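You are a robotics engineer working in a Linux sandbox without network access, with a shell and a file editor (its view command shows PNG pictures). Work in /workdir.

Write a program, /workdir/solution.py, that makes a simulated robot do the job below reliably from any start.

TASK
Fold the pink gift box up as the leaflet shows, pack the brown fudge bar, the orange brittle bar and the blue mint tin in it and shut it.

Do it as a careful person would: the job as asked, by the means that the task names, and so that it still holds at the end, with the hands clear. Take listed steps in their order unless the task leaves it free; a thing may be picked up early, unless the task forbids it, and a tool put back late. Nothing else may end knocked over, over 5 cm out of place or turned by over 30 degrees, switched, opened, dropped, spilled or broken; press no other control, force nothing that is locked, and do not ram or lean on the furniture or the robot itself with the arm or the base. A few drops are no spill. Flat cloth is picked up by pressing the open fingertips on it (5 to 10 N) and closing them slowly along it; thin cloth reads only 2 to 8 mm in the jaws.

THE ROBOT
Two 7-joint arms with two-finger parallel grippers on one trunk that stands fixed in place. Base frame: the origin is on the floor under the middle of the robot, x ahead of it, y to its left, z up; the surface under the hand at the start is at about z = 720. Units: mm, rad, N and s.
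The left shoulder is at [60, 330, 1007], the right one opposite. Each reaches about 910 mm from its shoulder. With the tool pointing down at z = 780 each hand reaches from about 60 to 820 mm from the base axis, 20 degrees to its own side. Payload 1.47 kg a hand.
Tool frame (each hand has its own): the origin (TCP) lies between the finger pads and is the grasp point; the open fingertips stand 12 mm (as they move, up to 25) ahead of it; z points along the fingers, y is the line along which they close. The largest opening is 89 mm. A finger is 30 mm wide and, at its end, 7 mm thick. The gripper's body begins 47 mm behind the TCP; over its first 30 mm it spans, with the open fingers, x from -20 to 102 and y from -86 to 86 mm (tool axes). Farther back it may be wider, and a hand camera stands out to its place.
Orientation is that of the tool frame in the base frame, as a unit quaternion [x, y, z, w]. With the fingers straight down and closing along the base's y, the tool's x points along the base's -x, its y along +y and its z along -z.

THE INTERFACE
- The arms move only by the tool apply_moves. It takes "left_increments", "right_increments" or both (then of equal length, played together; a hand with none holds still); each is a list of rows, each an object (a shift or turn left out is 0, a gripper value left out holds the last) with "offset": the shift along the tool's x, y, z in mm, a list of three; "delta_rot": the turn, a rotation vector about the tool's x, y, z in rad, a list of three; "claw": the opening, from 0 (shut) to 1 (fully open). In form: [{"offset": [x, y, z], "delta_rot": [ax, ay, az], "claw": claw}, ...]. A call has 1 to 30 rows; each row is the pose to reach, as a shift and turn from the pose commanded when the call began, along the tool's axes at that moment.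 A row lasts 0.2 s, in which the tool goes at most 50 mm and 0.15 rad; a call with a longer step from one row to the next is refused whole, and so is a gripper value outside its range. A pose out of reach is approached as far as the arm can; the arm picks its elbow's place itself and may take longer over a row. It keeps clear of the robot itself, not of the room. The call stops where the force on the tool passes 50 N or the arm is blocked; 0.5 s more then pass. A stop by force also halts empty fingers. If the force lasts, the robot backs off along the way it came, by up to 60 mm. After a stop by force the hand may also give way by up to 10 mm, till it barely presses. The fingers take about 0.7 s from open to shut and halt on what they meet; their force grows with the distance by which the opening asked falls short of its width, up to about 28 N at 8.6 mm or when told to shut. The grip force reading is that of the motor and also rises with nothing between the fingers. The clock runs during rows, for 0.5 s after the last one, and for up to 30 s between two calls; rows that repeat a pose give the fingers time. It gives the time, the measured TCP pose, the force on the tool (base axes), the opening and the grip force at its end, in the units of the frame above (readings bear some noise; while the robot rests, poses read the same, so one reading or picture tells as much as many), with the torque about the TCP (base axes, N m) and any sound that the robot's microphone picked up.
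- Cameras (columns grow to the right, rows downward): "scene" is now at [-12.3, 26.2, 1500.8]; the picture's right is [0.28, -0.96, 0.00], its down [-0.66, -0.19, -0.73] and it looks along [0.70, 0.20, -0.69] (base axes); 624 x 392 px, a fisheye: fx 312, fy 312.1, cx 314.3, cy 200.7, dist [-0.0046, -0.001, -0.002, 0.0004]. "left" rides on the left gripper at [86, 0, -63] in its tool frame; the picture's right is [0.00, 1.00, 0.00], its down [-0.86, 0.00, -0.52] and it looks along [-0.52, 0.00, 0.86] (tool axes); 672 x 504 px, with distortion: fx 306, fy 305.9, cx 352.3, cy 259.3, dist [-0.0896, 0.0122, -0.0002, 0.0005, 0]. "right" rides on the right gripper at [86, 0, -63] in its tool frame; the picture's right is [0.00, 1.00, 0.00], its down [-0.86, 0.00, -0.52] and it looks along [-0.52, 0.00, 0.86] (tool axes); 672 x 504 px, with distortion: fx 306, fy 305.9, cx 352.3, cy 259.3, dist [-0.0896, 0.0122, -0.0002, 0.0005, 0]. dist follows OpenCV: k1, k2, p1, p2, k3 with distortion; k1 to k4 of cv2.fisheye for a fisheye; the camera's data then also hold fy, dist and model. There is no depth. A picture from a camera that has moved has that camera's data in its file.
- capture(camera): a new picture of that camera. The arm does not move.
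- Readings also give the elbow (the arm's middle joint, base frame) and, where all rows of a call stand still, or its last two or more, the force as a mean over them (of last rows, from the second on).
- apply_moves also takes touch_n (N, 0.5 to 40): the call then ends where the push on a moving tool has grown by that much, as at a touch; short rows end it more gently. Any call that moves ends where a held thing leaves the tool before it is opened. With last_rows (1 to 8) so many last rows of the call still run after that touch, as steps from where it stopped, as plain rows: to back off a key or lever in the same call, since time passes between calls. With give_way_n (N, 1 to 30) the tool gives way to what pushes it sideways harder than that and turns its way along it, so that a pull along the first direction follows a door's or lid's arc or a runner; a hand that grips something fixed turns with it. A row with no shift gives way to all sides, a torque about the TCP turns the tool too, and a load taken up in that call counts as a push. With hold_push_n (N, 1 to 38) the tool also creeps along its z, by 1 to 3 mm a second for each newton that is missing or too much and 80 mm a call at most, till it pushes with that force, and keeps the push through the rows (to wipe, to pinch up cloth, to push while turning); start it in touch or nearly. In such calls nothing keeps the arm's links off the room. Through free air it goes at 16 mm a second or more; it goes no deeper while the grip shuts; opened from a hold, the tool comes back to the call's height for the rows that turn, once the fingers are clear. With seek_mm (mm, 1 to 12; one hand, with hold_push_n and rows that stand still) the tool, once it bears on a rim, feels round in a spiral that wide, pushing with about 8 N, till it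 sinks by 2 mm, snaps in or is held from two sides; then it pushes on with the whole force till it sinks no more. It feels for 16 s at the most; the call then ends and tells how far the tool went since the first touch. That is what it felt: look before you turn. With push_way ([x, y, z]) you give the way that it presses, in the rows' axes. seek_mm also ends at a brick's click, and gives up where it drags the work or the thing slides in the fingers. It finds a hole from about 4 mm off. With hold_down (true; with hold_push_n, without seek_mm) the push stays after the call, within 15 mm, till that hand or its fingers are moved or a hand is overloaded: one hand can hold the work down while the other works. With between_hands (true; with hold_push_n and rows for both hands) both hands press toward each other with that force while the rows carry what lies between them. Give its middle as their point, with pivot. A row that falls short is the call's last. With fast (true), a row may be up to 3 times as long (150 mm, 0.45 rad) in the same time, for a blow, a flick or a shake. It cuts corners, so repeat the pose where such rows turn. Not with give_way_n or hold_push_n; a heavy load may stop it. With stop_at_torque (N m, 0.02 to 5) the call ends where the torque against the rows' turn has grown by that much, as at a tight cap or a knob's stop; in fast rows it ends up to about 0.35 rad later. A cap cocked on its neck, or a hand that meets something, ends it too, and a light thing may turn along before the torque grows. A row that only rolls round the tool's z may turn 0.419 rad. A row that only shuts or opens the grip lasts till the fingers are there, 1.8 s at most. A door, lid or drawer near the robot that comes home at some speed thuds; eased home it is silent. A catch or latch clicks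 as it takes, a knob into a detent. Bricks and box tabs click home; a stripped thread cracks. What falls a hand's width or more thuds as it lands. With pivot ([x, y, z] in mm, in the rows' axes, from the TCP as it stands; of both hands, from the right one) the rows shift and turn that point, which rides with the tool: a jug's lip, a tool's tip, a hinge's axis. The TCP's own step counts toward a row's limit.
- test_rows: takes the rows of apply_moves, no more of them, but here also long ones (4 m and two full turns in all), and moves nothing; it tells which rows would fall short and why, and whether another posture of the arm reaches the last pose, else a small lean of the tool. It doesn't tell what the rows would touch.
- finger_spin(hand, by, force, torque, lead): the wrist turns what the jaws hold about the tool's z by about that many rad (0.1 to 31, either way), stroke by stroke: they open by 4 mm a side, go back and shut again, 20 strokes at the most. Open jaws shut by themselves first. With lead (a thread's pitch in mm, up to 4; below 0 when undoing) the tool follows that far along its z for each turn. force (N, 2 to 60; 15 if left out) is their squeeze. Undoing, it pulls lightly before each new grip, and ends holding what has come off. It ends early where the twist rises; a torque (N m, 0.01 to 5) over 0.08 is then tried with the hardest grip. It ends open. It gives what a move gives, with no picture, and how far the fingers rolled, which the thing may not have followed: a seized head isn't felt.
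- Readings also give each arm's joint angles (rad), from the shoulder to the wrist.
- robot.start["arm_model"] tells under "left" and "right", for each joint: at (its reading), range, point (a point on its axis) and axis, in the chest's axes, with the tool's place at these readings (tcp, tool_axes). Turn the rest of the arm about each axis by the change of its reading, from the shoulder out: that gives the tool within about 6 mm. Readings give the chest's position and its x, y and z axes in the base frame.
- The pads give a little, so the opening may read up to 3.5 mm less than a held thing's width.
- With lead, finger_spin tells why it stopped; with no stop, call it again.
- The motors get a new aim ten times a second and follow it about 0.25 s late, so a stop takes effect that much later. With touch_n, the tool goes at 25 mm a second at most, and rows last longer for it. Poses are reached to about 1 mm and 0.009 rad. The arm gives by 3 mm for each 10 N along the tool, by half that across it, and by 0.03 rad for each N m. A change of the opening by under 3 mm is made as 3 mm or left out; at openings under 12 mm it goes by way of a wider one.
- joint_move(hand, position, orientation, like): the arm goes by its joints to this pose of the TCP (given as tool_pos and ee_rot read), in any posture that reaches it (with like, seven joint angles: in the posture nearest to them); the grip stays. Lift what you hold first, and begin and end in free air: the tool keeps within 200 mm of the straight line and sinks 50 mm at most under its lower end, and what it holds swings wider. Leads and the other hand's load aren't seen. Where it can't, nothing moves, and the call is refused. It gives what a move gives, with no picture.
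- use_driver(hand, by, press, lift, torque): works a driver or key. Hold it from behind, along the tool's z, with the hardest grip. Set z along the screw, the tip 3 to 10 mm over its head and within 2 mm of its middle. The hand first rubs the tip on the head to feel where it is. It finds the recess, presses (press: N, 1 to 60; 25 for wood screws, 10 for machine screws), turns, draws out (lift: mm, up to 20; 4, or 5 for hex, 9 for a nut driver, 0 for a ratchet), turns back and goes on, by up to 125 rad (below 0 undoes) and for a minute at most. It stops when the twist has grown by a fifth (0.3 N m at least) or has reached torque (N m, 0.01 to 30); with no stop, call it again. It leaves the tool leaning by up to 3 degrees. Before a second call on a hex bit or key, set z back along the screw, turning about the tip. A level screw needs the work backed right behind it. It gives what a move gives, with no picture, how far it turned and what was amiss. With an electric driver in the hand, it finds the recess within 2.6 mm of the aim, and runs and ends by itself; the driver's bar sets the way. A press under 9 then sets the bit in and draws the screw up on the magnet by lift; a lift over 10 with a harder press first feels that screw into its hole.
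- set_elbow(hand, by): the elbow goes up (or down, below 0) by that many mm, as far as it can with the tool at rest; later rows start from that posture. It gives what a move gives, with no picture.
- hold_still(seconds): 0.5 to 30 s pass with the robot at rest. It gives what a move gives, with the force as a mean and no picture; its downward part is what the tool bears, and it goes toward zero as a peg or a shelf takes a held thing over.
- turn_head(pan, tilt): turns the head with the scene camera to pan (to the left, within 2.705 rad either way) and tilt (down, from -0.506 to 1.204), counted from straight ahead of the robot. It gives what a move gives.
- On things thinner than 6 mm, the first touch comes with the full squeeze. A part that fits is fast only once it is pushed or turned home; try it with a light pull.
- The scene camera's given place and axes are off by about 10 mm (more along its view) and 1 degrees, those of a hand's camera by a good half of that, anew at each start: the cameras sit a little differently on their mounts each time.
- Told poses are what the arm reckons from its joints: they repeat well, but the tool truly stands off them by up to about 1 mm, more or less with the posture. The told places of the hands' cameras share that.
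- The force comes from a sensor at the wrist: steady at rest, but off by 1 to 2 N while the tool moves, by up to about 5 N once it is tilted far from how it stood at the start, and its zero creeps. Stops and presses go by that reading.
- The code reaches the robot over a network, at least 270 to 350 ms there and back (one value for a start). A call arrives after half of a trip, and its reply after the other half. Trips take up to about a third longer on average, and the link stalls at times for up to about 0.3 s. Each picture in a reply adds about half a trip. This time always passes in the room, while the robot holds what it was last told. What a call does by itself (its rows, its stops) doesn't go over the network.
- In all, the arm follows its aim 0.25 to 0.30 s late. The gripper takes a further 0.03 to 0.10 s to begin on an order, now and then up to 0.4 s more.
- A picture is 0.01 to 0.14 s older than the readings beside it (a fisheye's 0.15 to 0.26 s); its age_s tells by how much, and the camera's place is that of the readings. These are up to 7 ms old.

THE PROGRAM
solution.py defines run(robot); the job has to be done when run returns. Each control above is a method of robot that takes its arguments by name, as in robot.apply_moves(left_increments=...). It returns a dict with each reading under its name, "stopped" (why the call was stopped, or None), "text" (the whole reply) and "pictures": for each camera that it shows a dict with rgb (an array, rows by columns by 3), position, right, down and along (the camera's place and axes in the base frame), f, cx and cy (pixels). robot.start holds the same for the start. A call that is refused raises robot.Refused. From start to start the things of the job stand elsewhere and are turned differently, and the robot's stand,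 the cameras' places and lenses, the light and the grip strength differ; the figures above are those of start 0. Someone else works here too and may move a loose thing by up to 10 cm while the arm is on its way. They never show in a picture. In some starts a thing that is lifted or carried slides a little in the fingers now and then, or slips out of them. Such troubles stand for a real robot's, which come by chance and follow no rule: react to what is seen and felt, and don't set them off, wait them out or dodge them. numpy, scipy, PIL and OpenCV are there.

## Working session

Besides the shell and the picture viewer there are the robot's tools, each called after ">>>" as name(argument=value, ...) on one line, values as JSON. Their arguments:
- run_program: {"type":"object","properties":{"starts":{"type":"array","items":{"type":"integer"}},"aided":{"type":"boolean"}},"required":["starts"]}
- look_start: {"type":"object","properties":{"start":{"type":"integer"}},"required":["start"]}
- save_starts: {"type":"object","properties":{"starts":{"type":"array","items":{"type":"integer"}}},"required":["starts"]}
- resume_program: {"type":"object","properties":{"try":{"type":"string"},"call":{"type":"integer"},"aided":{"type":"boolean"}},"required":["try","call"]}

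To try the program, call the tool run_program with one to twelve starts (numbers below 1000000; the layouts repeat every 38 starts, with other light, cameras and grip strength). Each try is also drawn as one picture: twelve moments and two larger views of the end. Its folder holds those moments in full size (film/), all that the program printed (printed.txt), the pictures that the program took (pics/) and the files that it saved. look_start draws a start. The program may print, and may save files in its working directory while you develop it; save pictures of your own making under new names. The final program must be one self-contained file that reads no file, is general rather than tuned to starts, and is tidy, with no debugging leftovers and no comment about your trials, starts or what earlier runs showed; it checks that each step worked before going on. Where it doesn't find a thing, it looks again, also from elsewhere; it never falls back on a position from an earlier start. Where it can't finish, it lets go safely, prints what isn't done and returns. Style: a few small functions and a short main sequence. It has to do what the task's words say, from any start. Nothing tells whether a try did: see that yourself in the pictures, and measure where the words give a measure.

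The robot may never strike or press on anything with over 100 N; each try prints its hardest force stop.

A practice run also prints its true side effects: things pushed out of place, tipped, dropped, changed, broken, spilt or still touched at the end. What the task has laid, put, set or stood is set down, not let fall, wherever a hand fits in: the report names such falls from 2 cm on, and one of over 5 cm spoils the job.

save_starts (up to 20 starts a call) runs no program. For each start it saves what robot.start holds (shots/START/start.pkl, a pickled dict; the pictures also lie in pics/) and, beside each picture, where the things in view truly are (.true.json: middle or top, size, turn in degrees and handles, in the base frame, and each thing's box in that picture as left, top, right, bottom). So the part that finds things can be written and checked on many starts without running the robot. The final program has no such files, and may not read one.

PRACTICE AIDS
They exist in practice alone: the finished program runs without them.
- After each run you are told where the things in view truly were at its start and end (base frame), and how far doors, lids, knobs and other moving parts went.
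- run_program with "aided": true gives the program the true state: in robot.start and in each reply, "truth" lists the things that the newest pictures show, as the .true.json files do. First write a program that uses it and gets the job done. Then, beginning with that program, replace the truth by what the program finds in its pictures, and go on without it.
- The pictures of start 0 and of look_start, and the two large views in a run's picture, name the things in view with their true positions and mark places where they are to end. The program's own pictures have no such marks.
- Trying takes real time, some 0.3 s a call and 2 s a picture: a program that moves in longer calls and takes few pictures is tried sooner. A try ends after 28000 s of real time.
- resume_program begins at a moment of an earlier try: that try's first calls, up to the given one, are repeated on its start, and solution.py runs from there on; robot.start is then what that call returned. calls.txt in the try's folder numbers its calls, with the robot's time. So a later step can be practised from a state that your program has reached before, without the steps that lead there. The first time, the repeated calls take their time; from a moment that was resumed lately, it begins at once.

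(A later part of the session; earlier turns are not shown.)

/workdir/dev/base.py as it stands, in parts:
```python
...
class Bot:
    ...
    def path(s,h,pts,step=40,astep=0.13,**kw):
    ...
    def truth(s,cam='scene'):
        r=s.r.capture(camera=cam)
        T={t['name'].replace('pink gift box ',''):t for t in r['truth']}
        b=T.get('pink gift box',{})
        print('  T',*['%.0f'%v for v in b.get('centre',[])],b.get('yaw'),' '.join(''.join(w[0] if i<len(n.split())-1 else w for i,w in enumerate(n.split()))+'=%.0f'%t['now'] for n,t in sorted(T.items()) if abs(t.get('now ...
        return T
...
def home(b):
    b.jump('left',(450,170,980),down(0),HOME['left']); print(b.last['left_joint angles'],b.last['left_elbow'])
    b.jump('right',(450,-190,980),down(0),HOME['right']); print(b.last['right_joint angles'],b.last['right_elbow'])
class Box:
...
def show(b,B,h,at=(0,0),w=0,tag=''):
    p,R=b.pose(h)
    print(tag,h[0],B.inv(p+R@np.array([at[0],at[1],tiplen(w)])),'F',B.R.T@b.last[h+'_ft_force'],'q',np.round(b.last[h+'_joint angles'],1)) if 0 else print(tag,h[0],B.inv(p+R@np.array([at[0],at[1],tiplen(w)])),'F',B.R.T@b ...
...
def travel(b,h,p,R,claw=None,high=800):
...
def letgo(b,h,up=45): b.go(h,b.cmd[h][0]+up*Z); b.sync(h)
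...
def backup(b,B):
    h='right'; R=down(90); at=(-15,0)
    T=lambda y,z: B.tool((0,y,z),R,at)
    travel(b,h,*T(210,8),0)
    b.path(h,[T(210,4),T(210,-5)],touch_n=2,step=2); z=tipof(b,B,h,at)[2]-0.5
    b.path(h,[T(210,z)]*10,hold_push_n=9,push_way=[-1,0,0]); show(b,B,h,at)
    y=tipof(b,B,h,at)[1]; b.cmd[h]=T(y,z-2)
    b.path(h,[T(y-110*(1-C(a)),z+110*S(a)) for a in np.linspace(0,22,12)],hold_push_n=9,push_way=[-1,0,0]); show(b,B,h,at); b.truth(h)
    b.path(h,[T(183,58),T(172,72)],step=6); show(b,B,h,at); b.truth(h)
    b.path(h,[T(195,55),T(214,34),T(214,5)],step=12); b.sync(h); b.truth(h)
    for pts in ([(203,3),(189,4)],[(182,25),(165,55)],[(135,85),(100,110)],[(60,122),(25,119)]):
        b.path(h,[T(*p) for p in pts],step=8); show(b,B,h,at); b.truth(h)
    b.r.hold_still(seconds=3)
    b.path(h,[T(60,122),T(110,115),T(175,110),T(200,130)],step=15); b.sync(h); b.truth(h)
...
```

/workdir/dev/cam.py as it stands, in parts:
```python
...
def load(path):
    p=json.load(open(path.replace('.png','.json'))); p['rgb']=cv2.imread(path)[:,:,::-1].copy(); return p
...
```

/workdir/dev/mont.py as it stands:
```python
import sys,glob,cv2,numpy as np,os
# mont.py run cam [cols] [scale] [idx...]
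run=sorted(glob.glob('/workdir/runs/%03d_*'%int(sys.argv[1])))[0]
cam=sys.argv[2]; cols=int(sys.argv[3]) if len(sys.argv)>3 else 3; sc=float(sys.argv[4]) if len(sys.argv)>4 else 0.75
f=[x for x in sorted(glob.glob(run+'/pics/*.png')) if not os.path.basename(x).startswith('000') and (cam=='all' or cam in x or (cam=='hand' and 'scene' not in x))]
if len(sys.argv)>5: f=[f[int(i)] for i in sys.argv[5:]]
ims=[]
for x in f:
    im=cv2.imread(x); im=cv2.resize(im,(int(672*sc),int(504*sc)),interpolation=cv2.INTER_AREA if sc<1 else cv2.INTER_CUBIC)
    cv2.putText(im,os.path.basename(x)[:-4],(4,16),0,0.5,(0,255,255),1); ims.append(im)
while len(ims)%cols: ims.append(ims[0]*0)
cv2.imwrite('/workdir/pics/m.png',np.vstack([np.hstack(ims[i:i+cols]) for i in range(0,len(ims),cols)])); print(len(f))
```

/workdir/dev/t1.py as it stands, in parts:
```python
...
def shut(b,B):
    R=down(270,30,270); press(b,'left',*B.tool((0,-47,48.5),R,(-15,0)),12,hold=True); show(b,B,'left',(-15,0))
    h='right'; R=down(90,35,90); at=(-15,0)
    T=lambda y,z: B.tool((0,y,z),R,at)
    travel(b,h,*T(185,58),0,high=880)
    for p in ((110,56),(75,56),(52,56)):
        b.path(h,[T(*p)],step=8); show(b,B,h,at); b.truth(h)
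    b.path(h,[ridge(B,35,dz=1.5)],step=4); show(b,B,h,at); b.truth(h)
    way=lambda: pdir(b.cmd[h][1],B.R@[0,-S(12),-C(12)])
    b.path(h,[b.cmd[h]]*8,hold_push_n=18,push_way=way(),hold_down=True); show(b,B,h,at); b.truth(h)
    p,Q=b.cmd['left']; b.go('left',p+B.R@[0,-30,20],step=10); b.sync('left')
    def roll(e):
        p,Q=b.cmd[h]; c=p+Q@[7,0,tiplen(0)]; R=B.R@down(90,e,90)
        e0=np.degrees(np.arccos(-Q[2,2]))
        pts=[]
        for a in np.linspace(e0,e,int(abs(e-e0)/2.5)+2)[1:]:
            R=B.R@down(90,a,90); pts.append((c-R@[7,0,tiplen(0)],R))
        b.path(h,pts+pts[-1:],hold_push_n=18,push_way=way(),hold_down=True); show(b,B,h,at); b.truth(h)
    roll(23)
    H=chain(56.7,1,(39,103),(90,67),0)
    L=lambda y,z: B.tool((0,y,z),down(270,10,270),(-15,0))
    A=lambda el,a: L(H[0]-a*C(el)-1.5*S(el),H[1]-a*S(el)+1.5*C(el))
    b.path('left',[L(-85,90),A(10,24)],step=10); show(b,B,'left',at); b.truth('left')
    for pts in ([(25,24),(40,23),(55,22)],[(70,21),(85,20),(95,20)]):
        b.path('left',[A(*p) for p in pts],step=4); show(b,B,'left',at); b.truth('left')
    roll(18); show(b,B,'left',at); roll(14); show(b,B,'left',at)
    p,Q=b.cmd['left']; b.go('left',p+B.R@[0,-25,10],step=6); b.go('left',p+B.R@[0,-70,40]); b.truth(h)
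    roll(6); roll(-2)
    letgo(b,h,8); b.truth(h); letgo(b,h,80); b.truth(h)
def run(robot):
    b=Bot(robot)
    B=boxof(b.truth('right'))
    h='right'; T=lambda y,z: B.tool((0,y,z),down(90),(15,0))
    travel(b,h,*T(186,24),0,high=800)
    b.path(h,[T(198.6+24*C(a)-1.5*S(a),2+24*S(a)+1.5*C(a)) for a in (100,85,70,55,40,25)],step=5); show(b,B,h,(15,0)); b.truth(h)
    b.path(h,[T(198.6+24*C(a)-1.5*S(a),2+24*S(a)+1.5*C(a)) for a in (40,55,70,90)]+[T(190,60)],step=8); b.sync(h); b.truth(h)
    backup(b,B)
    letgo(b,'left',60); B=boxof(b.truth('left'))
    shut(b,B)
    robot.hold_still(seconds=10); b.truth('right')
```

```bash
cd /workdir; python3 - <<'EOF'
s=open('dev/base.py').read()
s=s.replace("""    travel(b,h,*T(210,8),0)
    b.path(h,[T(210,4),T(210,-5)]""","""    travel(b,h,*T(232,8),0)
    b.path(h,[T(208,5),T(208,4)],step=8)
    b.path(h,[T(208,3),T(208,-5)]""").replace("b.path(h,[T(210,z)]*10","b.path(h,[T(208,z)]*10")
open('dev/base.py','w').write(s)
s=open('dev/t1.py').read()
s=s.replace("(100,85,70,55,40,25)","(100,85,70,55,40,32)")
open('dev/t1.py','w').write(s)
EOF
cat dev/base.py dev/t1.py > solution.py
```

```text
(no output)
```

>>> resume_program(try="runs/031_start1", call=205, aided=true)

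```text
start 1: the program ran to its end; ended at 602 s after 69 calls; force stops 0; side effects: gift box lid is still touched; picture: runs/038_start1/film.png
truly, at the start (base frame, mm): pink gift box middle [567.0, -147.0, 721.0], turned -163.0 degrees; brown fudge bar middle [399.0, -33.0, 728.0], turned 148.0 degrees; pink gift box inside top [568.0, -149.0, 723.0], turned -163.0 degrees; orange brittle bar middle [360.0, -276.0, 728.0], turned -175.0 degrees; blue mint tin middle [816.0, -320.0, 728.0], turned -125.0 degrees; pink gift box right back ear middle [493.0, -249.0, 721.0], turned to 0.0 degrees (shut 90.0, open 0.0); pink gift box right lid wing middle [524.0, -317.0, 721.0], turned to 0.0 degrees (shut 90.0, open 0.0); pink gift box right side middle [470.0, -177.0, 721.0], turned to -0.0 degrees (shut 90.0, open 0.0); pink gift box lid middle [610.0, -288.0, 721.0], turned to 0.0 degrees (shut 90.0, open 0.0); pink gift box back wall middle [589.0, -220.0, 721.0], turned to 0.0 degrees (shut 90.0, open 0.0); pink gift box right front ear middle [448.0, -103.0, 721.0], turned to -0.0 degrees (shut 90.0, open 0.0); pink gift box lid flap middle [629.0, -352.0, 721.0], turned to 0.0 degrees (shut 90.0, open 0.0); pink gift box inner wall middle [532.0, -31.0, 721.0], turned to 0.0 degrees (shut 90.0, open 0.0); pink gift box wall top middle [538.0, -52.0, 721.0], turned to -0.0 degrees (shut 90.0, open 0.0); pink gift box front wall middle [545.0, -74.0, 721.0], turned to -0.0 degrees (shut 90.0, open 0.0); pink gift box left front ear middle [641.0, -44.0, 721.0], turned to -0.0 degrees (shut 90.0, open 0.0)
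truly, at the end (base frame, mm): pink gift box middle [515.0, -13.0, 721.0], turned -180.0 degrees; brown fudge bar middle [720.0, 130.0, 728.0], turned -180.0 degrees; pink gift box inside top [515.0, -15.0, 723.0], turned -180.0 degrees; orange brittle bar middle [360.0, -276.0, 728.0], turned -175.0 degrees; blue mint tin middle [816.0, -320.0, 728.0], turned -125.0 degrees; pink gift box lid flap middle [515.0, -39.0, 846.0], turned to 82.2 degrees (shut 90.0, open 0.0); pink gift box lid middle [515.0, -73.0, 802.0], turned to 55.4 degrees (shut 90.0, open 0.0); pink gift box left lid wing middle [591.0, -59.0, 799.0], turned to 96.7 degrees (shut 90.0, open 0.0); pink gift box wall top middle [515.0, 40.0, 761.0], turned to 80.7 degrees (shut 90.0, open 0.0); pink gift box right lid wing middle [439.0, -59.0, 799.0], turned to 93.8 degrees (shut 90.0, open 0.0); pink gift box front wall middle [515.0, 44.0, 741.0], turned to 89.3 degrees (shut 90.0, open 0.0); pink gift box inner wall middle [515.0, 37.0, 742.0], turned to 98.1 degrees (shut 90.0, open 0.0); pink gift box back wall middle [516.0, -81.0, 738.0], turned to 55.9 degrees (shut 90.0, open 0.0); pink gift box left side middle [597.0, -13.0, 741.0], turned to 90.7 degrees (shut 90.0, open 0.0); pink gift box right side middle [434.0, -13.0, 741.0], turned to 90.7 degrees (shut 90.0, open 0.0)
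truly, parts that move: pink gift box right back ear turns from 90 (shut) to 0 (open) degrees: 0 at the start, 0 to 107.3 on the way, 107.3 at the end; pink gift box right lid wing turns from 90 (shut) to 0 (open) degrees: 0 at the start, 0 to 93.8 on the way, 93.8 at the end; pink gift box right side turns from 90 (shut) to 0 (open) degrees: -0 at the start, -0 to 90.7 on the way, 90.7 at the end; pink gift box lid turns from 90 (shut) to 0 (open) degrees: 0 at the start, 0 to 92.4 on the way, 55.4 at the end; pink gift box back wall turns from 90 (shut) to 0 (open) degrees: 0 at the start, 0 to 91.6 on the way, 55.9 at the end; pink gift box right front ear turns from 90 (shut) to 0 (open) degrees: -0 at the start, -0 to -0 on the way, -0 at the end; pink gift box lid flap turns from 90 (shut) to 0 (open) degrees: 0 at the start, 0 to 122.3 on the way, 82.2 at the end; pink gift box inner wall turns from 90 (shut) to 0 (open) degrees: 0 at the start, 0 to 98.1 on the way, 98.1 at the end
]  T 519 -29 721 179.0 bwall=9 llwing=97 lid=12 lflap=90 rlwing=94
 r [ -0.4 171.   73.9] F [0.9 5.6 2.6]  T 519 -29 721 179.0 bwall=5 lid=38 lflap=85 rlwing=94
  T 519 -29 721 179.0 llwing=97 lid=16 lflap=82 rlwing=94
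 r [ -0.5 194.5   4.3] F [0.3 8.  1.6]  T 519 -29 721 179.0 llwing=97 lid=17 lflap=82 rlwing=94
 r [  0.3 166.2  54.6] F [0.2 2.6 0.4]  T 519 -29 721 179.0 bwall=10 llwing=97 lid=37 lflap=82 rlwing=94
 r [  0.3  99.8 110.4] F [ 0.5  1.4 -0.9]  T 519 -29 721 179.0 bwall=38 lid=46 lflap=82 rlwing=94
 r [  0.3  25.2 119. ] F [ 0.7  1.1 -0.5]  T 519 -29 721 179.0 bwall=73 lid=45 lflap=82 rlwing=94
  T 519 -29 721 179.0 bwall=38 llwing=97 lid=23 lflap=82
  T 516 -27 721 180.0 bwall=37 lid=23 lflap=82 rlwing=94
 l [ -1.5 -46.1  47. ] F [ 3.2 -1.4 12.2] r [  0.6 110.4  56.3] F [ 0.5  0.3 -0.8]  T 516 -28 722 179.0 bwall=37 llwing=97 lid=23 lflap=82 rlwing=94
 r [ 0.5 75.  56.4] F [-0.1  2.2 -0.3]  T 516 -28 722 179.0 bwall=64 llwing=97 lid=28 lflap=82 rlwing=94
 r [ 0.2 53.  56.6] F [-0.5  2.1  0.6]  T 516 -28 722 179.0 bwall=87 llwing=97 lid=30 lflap=82 rlwing=94
 r [ 0.1 43.  56.4] F [0.5 6.5 1.8]  T 517 -28 722 179.0 bwall=91 llwing=97 lid=47 lflap=82 rlwing=94
 r [-0.  39.6 53.4] F [ 6.9  8.  16.2]  T 517 -28 721 179.0 bwall=92 llwing=97 lid=54 lflap=82 rlwing=94
 r [-2.  35.5 49.4] F [ 4.5  5.7 18.9]  T 518 -25 721 180.0 bwall=92 llwing=97 lid=66 lflap=82 rlwing=94
 l [ -0.1 -61.6  77.6] F [-0.5  0.2 -0.1]  T 519 -25 721 180.0 bwall=92 llwing=97 lid=66 lflap=82 rlwing=94
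 l [ -0.5 -52.2  63.3] F [-0.8 -0.8  0. ]  T 519 -25 721 180.0 bwall=92 llwing=97 lid=66 lflap=85 rlwing=94
 l [ -0.6 -39.6  60.7] F [ 0.1 -3.7  0.7]  T 519 -25 721 180.0 bwall=91 llwing=97 lid=66 lflap=122 rlwing=94
 r [-2.9 34.9 48.5] F [ 4.5  5.7 18.8]  T 519 -25 721 180.0 bwall=91 llwing=97 lid=68 lflap=121 rlwing=94
 l [ -0.9 -40.6  58.7] F [-1.  -3.7 -0.2] r [-3.  34.6 48.8] F [ 4.3  6.9 19.2]  T 519 -24 721 180.0 bwall=91 llwing=97 lid=68 lflap=121 rlwing=94
 l [ -0.8 -40.8  58.6] F [-1.9 -4.1 -0.1]  T 519 -24 721 180.0 bwall=91 llwing=97 lid=77 lflap=98 rlwing=94
 r [-3.5 32.7 43.6] F [ 2.3  4.3 18.2]  T 519 -24 721 180.0 bwall=91 llwing=97 lid=84 lflap=95 rlwing=94
 r [-3.7 32.3 40.5] F [ 1.7  3.8 17.7]  T 519 -24 721 180.0 bwall=91 llwing=97 lid=92 lflap=88 rlwing=94
  T 517 -24 721 180.0 bwall=90 llwing=97 lid=92 lflap=88 rlwing=94
  T 515 -13 721 -180.0 bwall=56 llwing=97 lid=55 lflap=82 rlwing=94
  T 515 -13 721 -180.0 bwall=56 llwing=97 lid=55 lflap=82 rlwing=94
```

```bash
cd /workdir; head -5 runs/038_start1/printed.txt | cut -c1-260; python3 dev/mont.py 38 hand 4 0.5 1 2 3 4 12 13 14 15 16 17 18 19 20 21 22 23
```

```text
  T 519 -29 721 179.0 llwing=97 lflap=96 rlwing=94
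 r [ -0.4 217.6  16.7] F [-0.4 -1.   0.8]  T 519 -29 721 179.0 llwing=97 lflap=34 rlwing=94
  T 519 -29 721 179.0 llwing=97 lflap=63 rlwing=94
 r [ -0.5 199.7   0.1] F [0.8 8.8 2.8] r [ -0.4 192.1  42. ] F [0.7 7.7 1.1]  T 519 -29 721 179.0 bwall=9 llwing=97 lid=12 lflap=90 rlwing=94
 r [ -0.4 171.   73.9] F [0.9 5.6 2.6]  T 519 -29 721 179.0 bwall=5 lid=38 lflap=85 rlwing=94
16
```

View /workdir/pics/m.png

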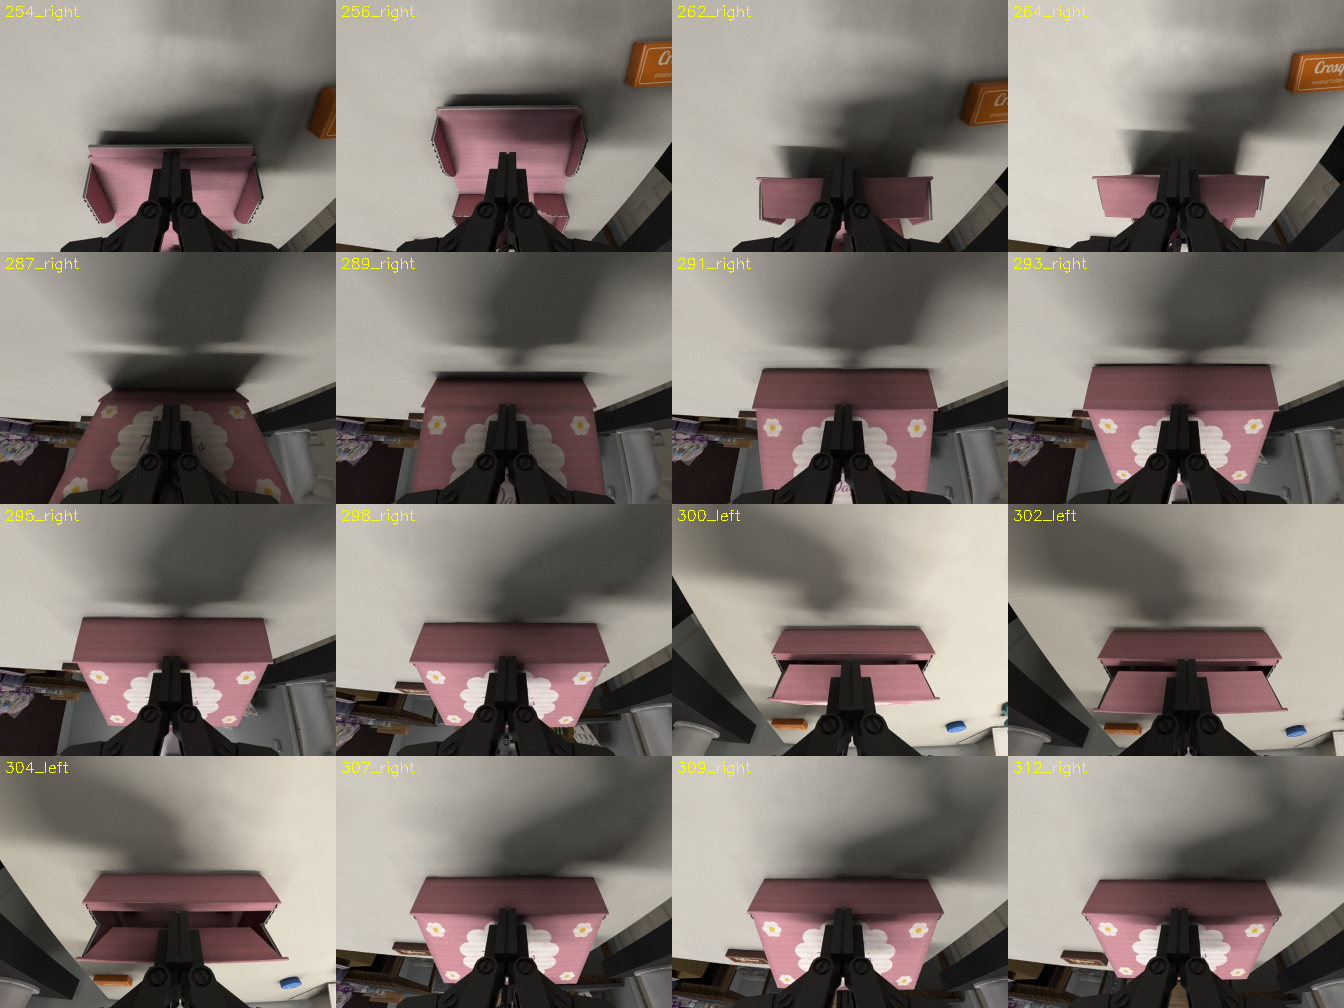

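```bash
cd /workdir; python3 - <<'EOF'
s=open('dev/t1.py').read()
s=s.replace("(100,85,70,55,40,32)","(100,85,70,55,40,25,12)")
s=s.replace("[(70,21),(85,20),(95,20)]","[(70,21),(82,20)]")
s=s.replace("letgo(b,h,8); b.truth(h); letgo(b,h,80); b.truth(h)","""for dz in (7,4,4,6,10,20,40): letgo(b,h,dz); show(b,B,h,at); b.truth(h)""")
s=s.replace("""    for p in ((110,56),(75,56),(52,56)):
        b.path(h,[T(*p)],step=8); show(b,B,h,at); b.truth(h)
""","""    b.path(h,[T(110,56)],step=30); b.path(h,[T(52,56)],step=8)
""")
open('dev/t1.py','w').write(s)
EOF
cat dev/base.py dev/t1.py > solution.py
```

```text
(no output)
```

>>> resume_program(try="runs/031_start1", call=205, aided=true)

```text
start 1: the program ran to its end; ended at 607 s after 75 calls; force stops 0; side effects: none; picture: runs/039_start1/film.png
truly, at the start (base frame, mm): pink gift box middle [567.0, -147.0, 721.0], turned -163.0 degrees; brown fudge bar middle [399.0, -33.0, 728.0], turned 148.0 degrees; pink gift box inside top [568.0, -149.0, 723.0], turned -163.0 degrees; orange brittle bar middle [360.0, -276.0, 728.0], turned -175.0 degrees; blue mint tin middle [816.0, -320.0, 728.0], turned -125.0 degrees; pink gift box right back ear middle [493.0, -249.0, 721.0], turned to 0.0 degrees (shut 90.0, open 0.0); pink gift box right lid wing middle [524.0, -317.0, 721.0], turned to 0.0 degrees (shut 90.0, open 0.0); pink gift box right side middle [470.0, -177.0, 721.0], turned to -0.0 degrees (shut 90.0, open 0.0); pink gift box lid middle [610.0, -288.0, 721.0], turned to 0.0 degrees (shut 90.0, open 0.0); pink gift box back wall middle [589.0, -220.0, 721.0], turned to 0.0 degrees (shut 90.0, open 0.0); pink gift box right front ear middle [448.0, -103.0, 721.0], turned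 to -0.0 degrees (shut 90.0, open 0.0); pink gift box lid flap middle [629.0, -352.0, 721.0], turned to 0.0 degrees (shut 90.0, open 0.0); pink gift box inner wall middle [532.0, -31.0, 721.0], turned to 0.0 degrees (shut 90.0, open 0.0); pink gift box wall top middle [538.0, -52.0, 721.0], turned to -0.0 degrees (shut 90.0, open 0.0); pink gift box front wall middle [545.0, -74.0, 721.0], turned to -0.0 degrees (shut 90.0, open 0.0); pink gift box left front ear middle [641.0, -44.0, 721.0], turned to -0.0 degrees (shut 90.0, open 0.0)
truly, at the end (base frame, mm): pink gift box middle [515.0, -23.0, 721.0], turned 180.0 degrees; brown fudge bar middle [720.0, 130.0, 728.0], turned -180.0 degrees; pink gift box inside top [515.0, -25.0, 723.0], turned 180.0 degrees; orange brittle bar middle [360.0, -276.0, 728.0], turned -175.0 degrees; blue mint tin middle [816.0, -320.0, 728.0], turned -125.0 degrees; pink gift box wall top middle [516.0, 30.0, 761.0], turned to 80.8 degrees (shut 90.0, open 0.0); pink gift box lid middle [515.0, -30.0, 760.0], turned to 94.0 degrees (shut 90.0, open 0.0); pink gift box front wall middle [516.0, 34.0, 741.0], turned to 89.3 degrees (shut 90.0, open 0.0); pink gift box back wall middle [515.0, -81.0, 741.0], turned to 86.8 degrees (shut 90.0, open 0.0); pink gift box inner wall middle [516.0, 27.0, 742.0], turned to 98.0 degrees (shut 90.0, open 0.0); pink gift box lid flap middle [516.0, 22.0, 744.0], turned to 85.3 degrees (shut 90.0, open 0.0); pink gift box left lid wing middle [591.0, -28.0, 746.0], turned to 96.7 degrees (shut 90.0, open 0.0); pink gift box right lid wing middle [439.0, -28.0, 746.0], turned to 93.8 degrees (shut 90.0, open 0.0); pink gift box left side middle [597.0, -24.0, 741.0], turned to 90.7 degrees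 (shut 90.0, open 0.0); pink gift box right side middle [434.0, -23.0, 741.0], turned to 90.7 degrees (shut 90.0, open 0.0)
truly, parts that move: pink gift box right back ear turns from 90 (shut) to 0 (open) degrees: 0 at the start, 0 to 105.6 on the way, 105.6 at the end; pink gift box right lid wing turns from 90 (shut) to 0 (open) degrees: 0 at the start, 0 to 93.8 on the way, 93.8 at the end; pink gift box right side turns from 90 (shut) to 0 (open) degrees: -0 at the start, -0 to 90.7 on the way, 90.7 at the end; pink gift box lid turns from 90 (shut) to 0 (open) degrees: 0 at the start, 0 to 94.2 on the way, 94 at the end; pink gift box back wall turns from 90 (shut) to 0 (open) degrees: 0 at the start, 0 to 91.5 on the way, 86.8 at the end; pink gift box right front ear turns from 90 (shut) to 0 (open) degrees: -0 at the start, -0 to -0 on the way, -0 at the end; pink gift box lid flap turns from 90 (shut) to 0 (open) degrees: 0 at the start, 0 to 111.2 on the way, 85.3 at the end; pink gift box inner wall turns from 90 (shut) to 0 (open) degrees: 0 at the start, 0 to 98.1 on the way, 98 at the end
7 lid=17 lflap=79 rlwing=94
 r [ -0.2 165.4  54.4] F [ 0.6  1.4 -0.9]  T 519 -29 721 179.0 bwall=12 llwing=97 lid=35 lflap=62 rlwing=94
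 r [ -0.7 100.3 110.9] F [ 0.2  1.3 -0.9]  T 519 -29 721 179.0 bwall=40 lid=43 lflap=62 rlwing=94
 r [ -0.6  29.9 119.2] F [ 1.8  6.3 -0.6]  T 519 -29 721 179.0 bwall=76 llwing=97 lid=42 lflap=32
  T 519 -29 721 179.0 bwall=39 llwing=97 lid=22 lflap=43
  T 516 -27 721 180.0 bwall=38 lid=22 lflap=43 rlwing=94
 l [ -0.7 -46.1  47. ] F [ 3.7 -1.6 12.6] r [-0.6 42.6 55.9] F [0.4 6.4 1.2]  T 516 -28 722 179.0 bwall=91 llwing=97 lid=47 lflap=43 rlwing=94
 r [-0.6 39.  53.7] F [ 6.7  7.6 16.8]  T 516 -28 721 179.0 bwall=92 llwing=97 lid=54 lflap=43 rlwing=94
 r [-2.9 34.6 49.5] F [ 5.7  5.4 19.3]  T 518 -25 721 180.0 bwall=91 llwing=97 lid=67 lflap=43 rlwing=94
 l [ -0.  -62.1  78.6] F [-0.5 -0.  -0.1]  T 518 -25 721 180.0 bwall=91 llwing=97 lid=67 lflap=43 rlwing=94
 l [  0.3 -53.   64.1] F [-1.3 -1.7  0.2]  T 518 -24 721 180.0 bwall=91 llwing=97 lid=67 lflap=81 rlwing=94
 l [  0.1 -43.9  61.7] F [-0.2 -3.   0.2]  T 519 -24 721 180.0 bwall=91 llwing=97 lid=67 lflap=110 rlwing=94
 r [-3.7 33.7 48.3] F [ 3.8  5.  18.2]  T 519 -24 721 180.0 bwall=91 llwing=97 lid=70 lflap=111 rlwing=94
 l [  0.2 -44.8  60.1] F [-0.8 -3.5 -0.3] r [-3.9 33.5 47.6] F [ 2.4  6.3 18.1]  T 519 -24 721 180.0 bwall=91 llwing=97 lid=72 lflap=111 rlwing=94
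 l [  0.1 -45.4  59.8] F [-0.6 -3.9 -0.2]  T 519 -24 721 180.0 bwall=91 llwing=97 lid=76 lflap=98 rlwing=94
 r [-4.2 32.  43.4] F [ 2.4  4.  17.7]  T 519 -24 721 180.0 bwall=91 llwing=97 lid=85 lflap=95 rlwing=94
 r [-4.2 31.5 40.4] F [ 2.4  3.4 18.3]  T 519 -24 721 180.0 bwall=91 llwing=97 lid=93 lflap=88 rlwing=94
 r [-2.9 32.  41. ] F [-2.7  0.5  5.7]  T 518 -23 721 180.0 bwall=90 llwing=97 lid=93 lflap=87 rlwing=94
 r [ 0.  32.3 41.2] F [-0.3  0.1  0.9]  T 515 -23 721 180.0 bwall=88 llwing=97 lid=94 lflap=85 rlwing=94
 r [ 0.1 33.4 44.7] F [ 0.6  0.2 -0.7]  T 515 -23 721 180.0 bwall=87 llwing=97 lid=94 lflap=85 rlwing=94
 r [ 0.1 33.3 50.8] F [ 0.4  0.  -0.4]  T 515 -23 721 180.0 bwall=87 llwing=97 lid=94 lflap=85 rlwing=94
 r [-0.7 33.2 61.1] F [ 0.6  0.2 -0.7]  T 515 -23 721 180.0 bwall=87 llwing=97 lid=94 lflap=85 rlwing=94
 r [ 0.6 33.4 80.4] F [ 0.4  0.2 -0.7]  T 515 -23 721 180.0 bwall=87 llwing=97 lid=94 lflap=85 rlwing=94
 r [ -0.4  33.7 121.3] F [ 0.3 -0.3 -0.4]  T 515 -23 721 180.0 bwall=87 llwing=97 lid=94 lflap=85 rlwing=94
  T 515 -23 721 180.0 bwall=87 llwing=97 lid=94 lflap=85 rlwing=94
```

```bash
cd /workdir; head -8 runs/039_start1/printed.txt | cut -c1-220
```

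```text
  T 519 -29 721 179.0 llwing=97 lflap=96 rlwing=94
 r [ -0.5 221.5   8.6] F [-0.2 -0.1  1.4]  T 519 -29 721 179.0 llwing=97 lflap=13 rlwing=94
  T 519 -29 721 179.0 lflap=43 rlwing=94
 r [ -0.7 199.7   0.1] F [1.2 9.2 3. ] r [ -0.5 192.5  41.9] F [0.1 7.3 1.1]  T 519 -29 721 179.0 bwall=9 llwing=97 lid=12 lflap=75 rlwing=94
 r [ -0.4 169.7  73.6] F [-0.2  4.4  1.5]  T 519 -29 721 179.0 bwall=5 lid=39 lflap=63 rlwing=94
  T 519 -29 721 179.0 llwing=97 lid=16 lflap=61 rlwing=94
 r [ -0.5 194.6   4.1] F [2.1 9.1 2.3]  T 519 -29 721 179.0 llwing=97 lid=17 lflap=79 rlwing=94
 r [ -0.2 165.4  54.4] F [ 0.6  1.4 -0.9]  T 519 -29 721 179.0 bwall=12 llwing=97 lid=35 lflap=62 rlwing=94
```

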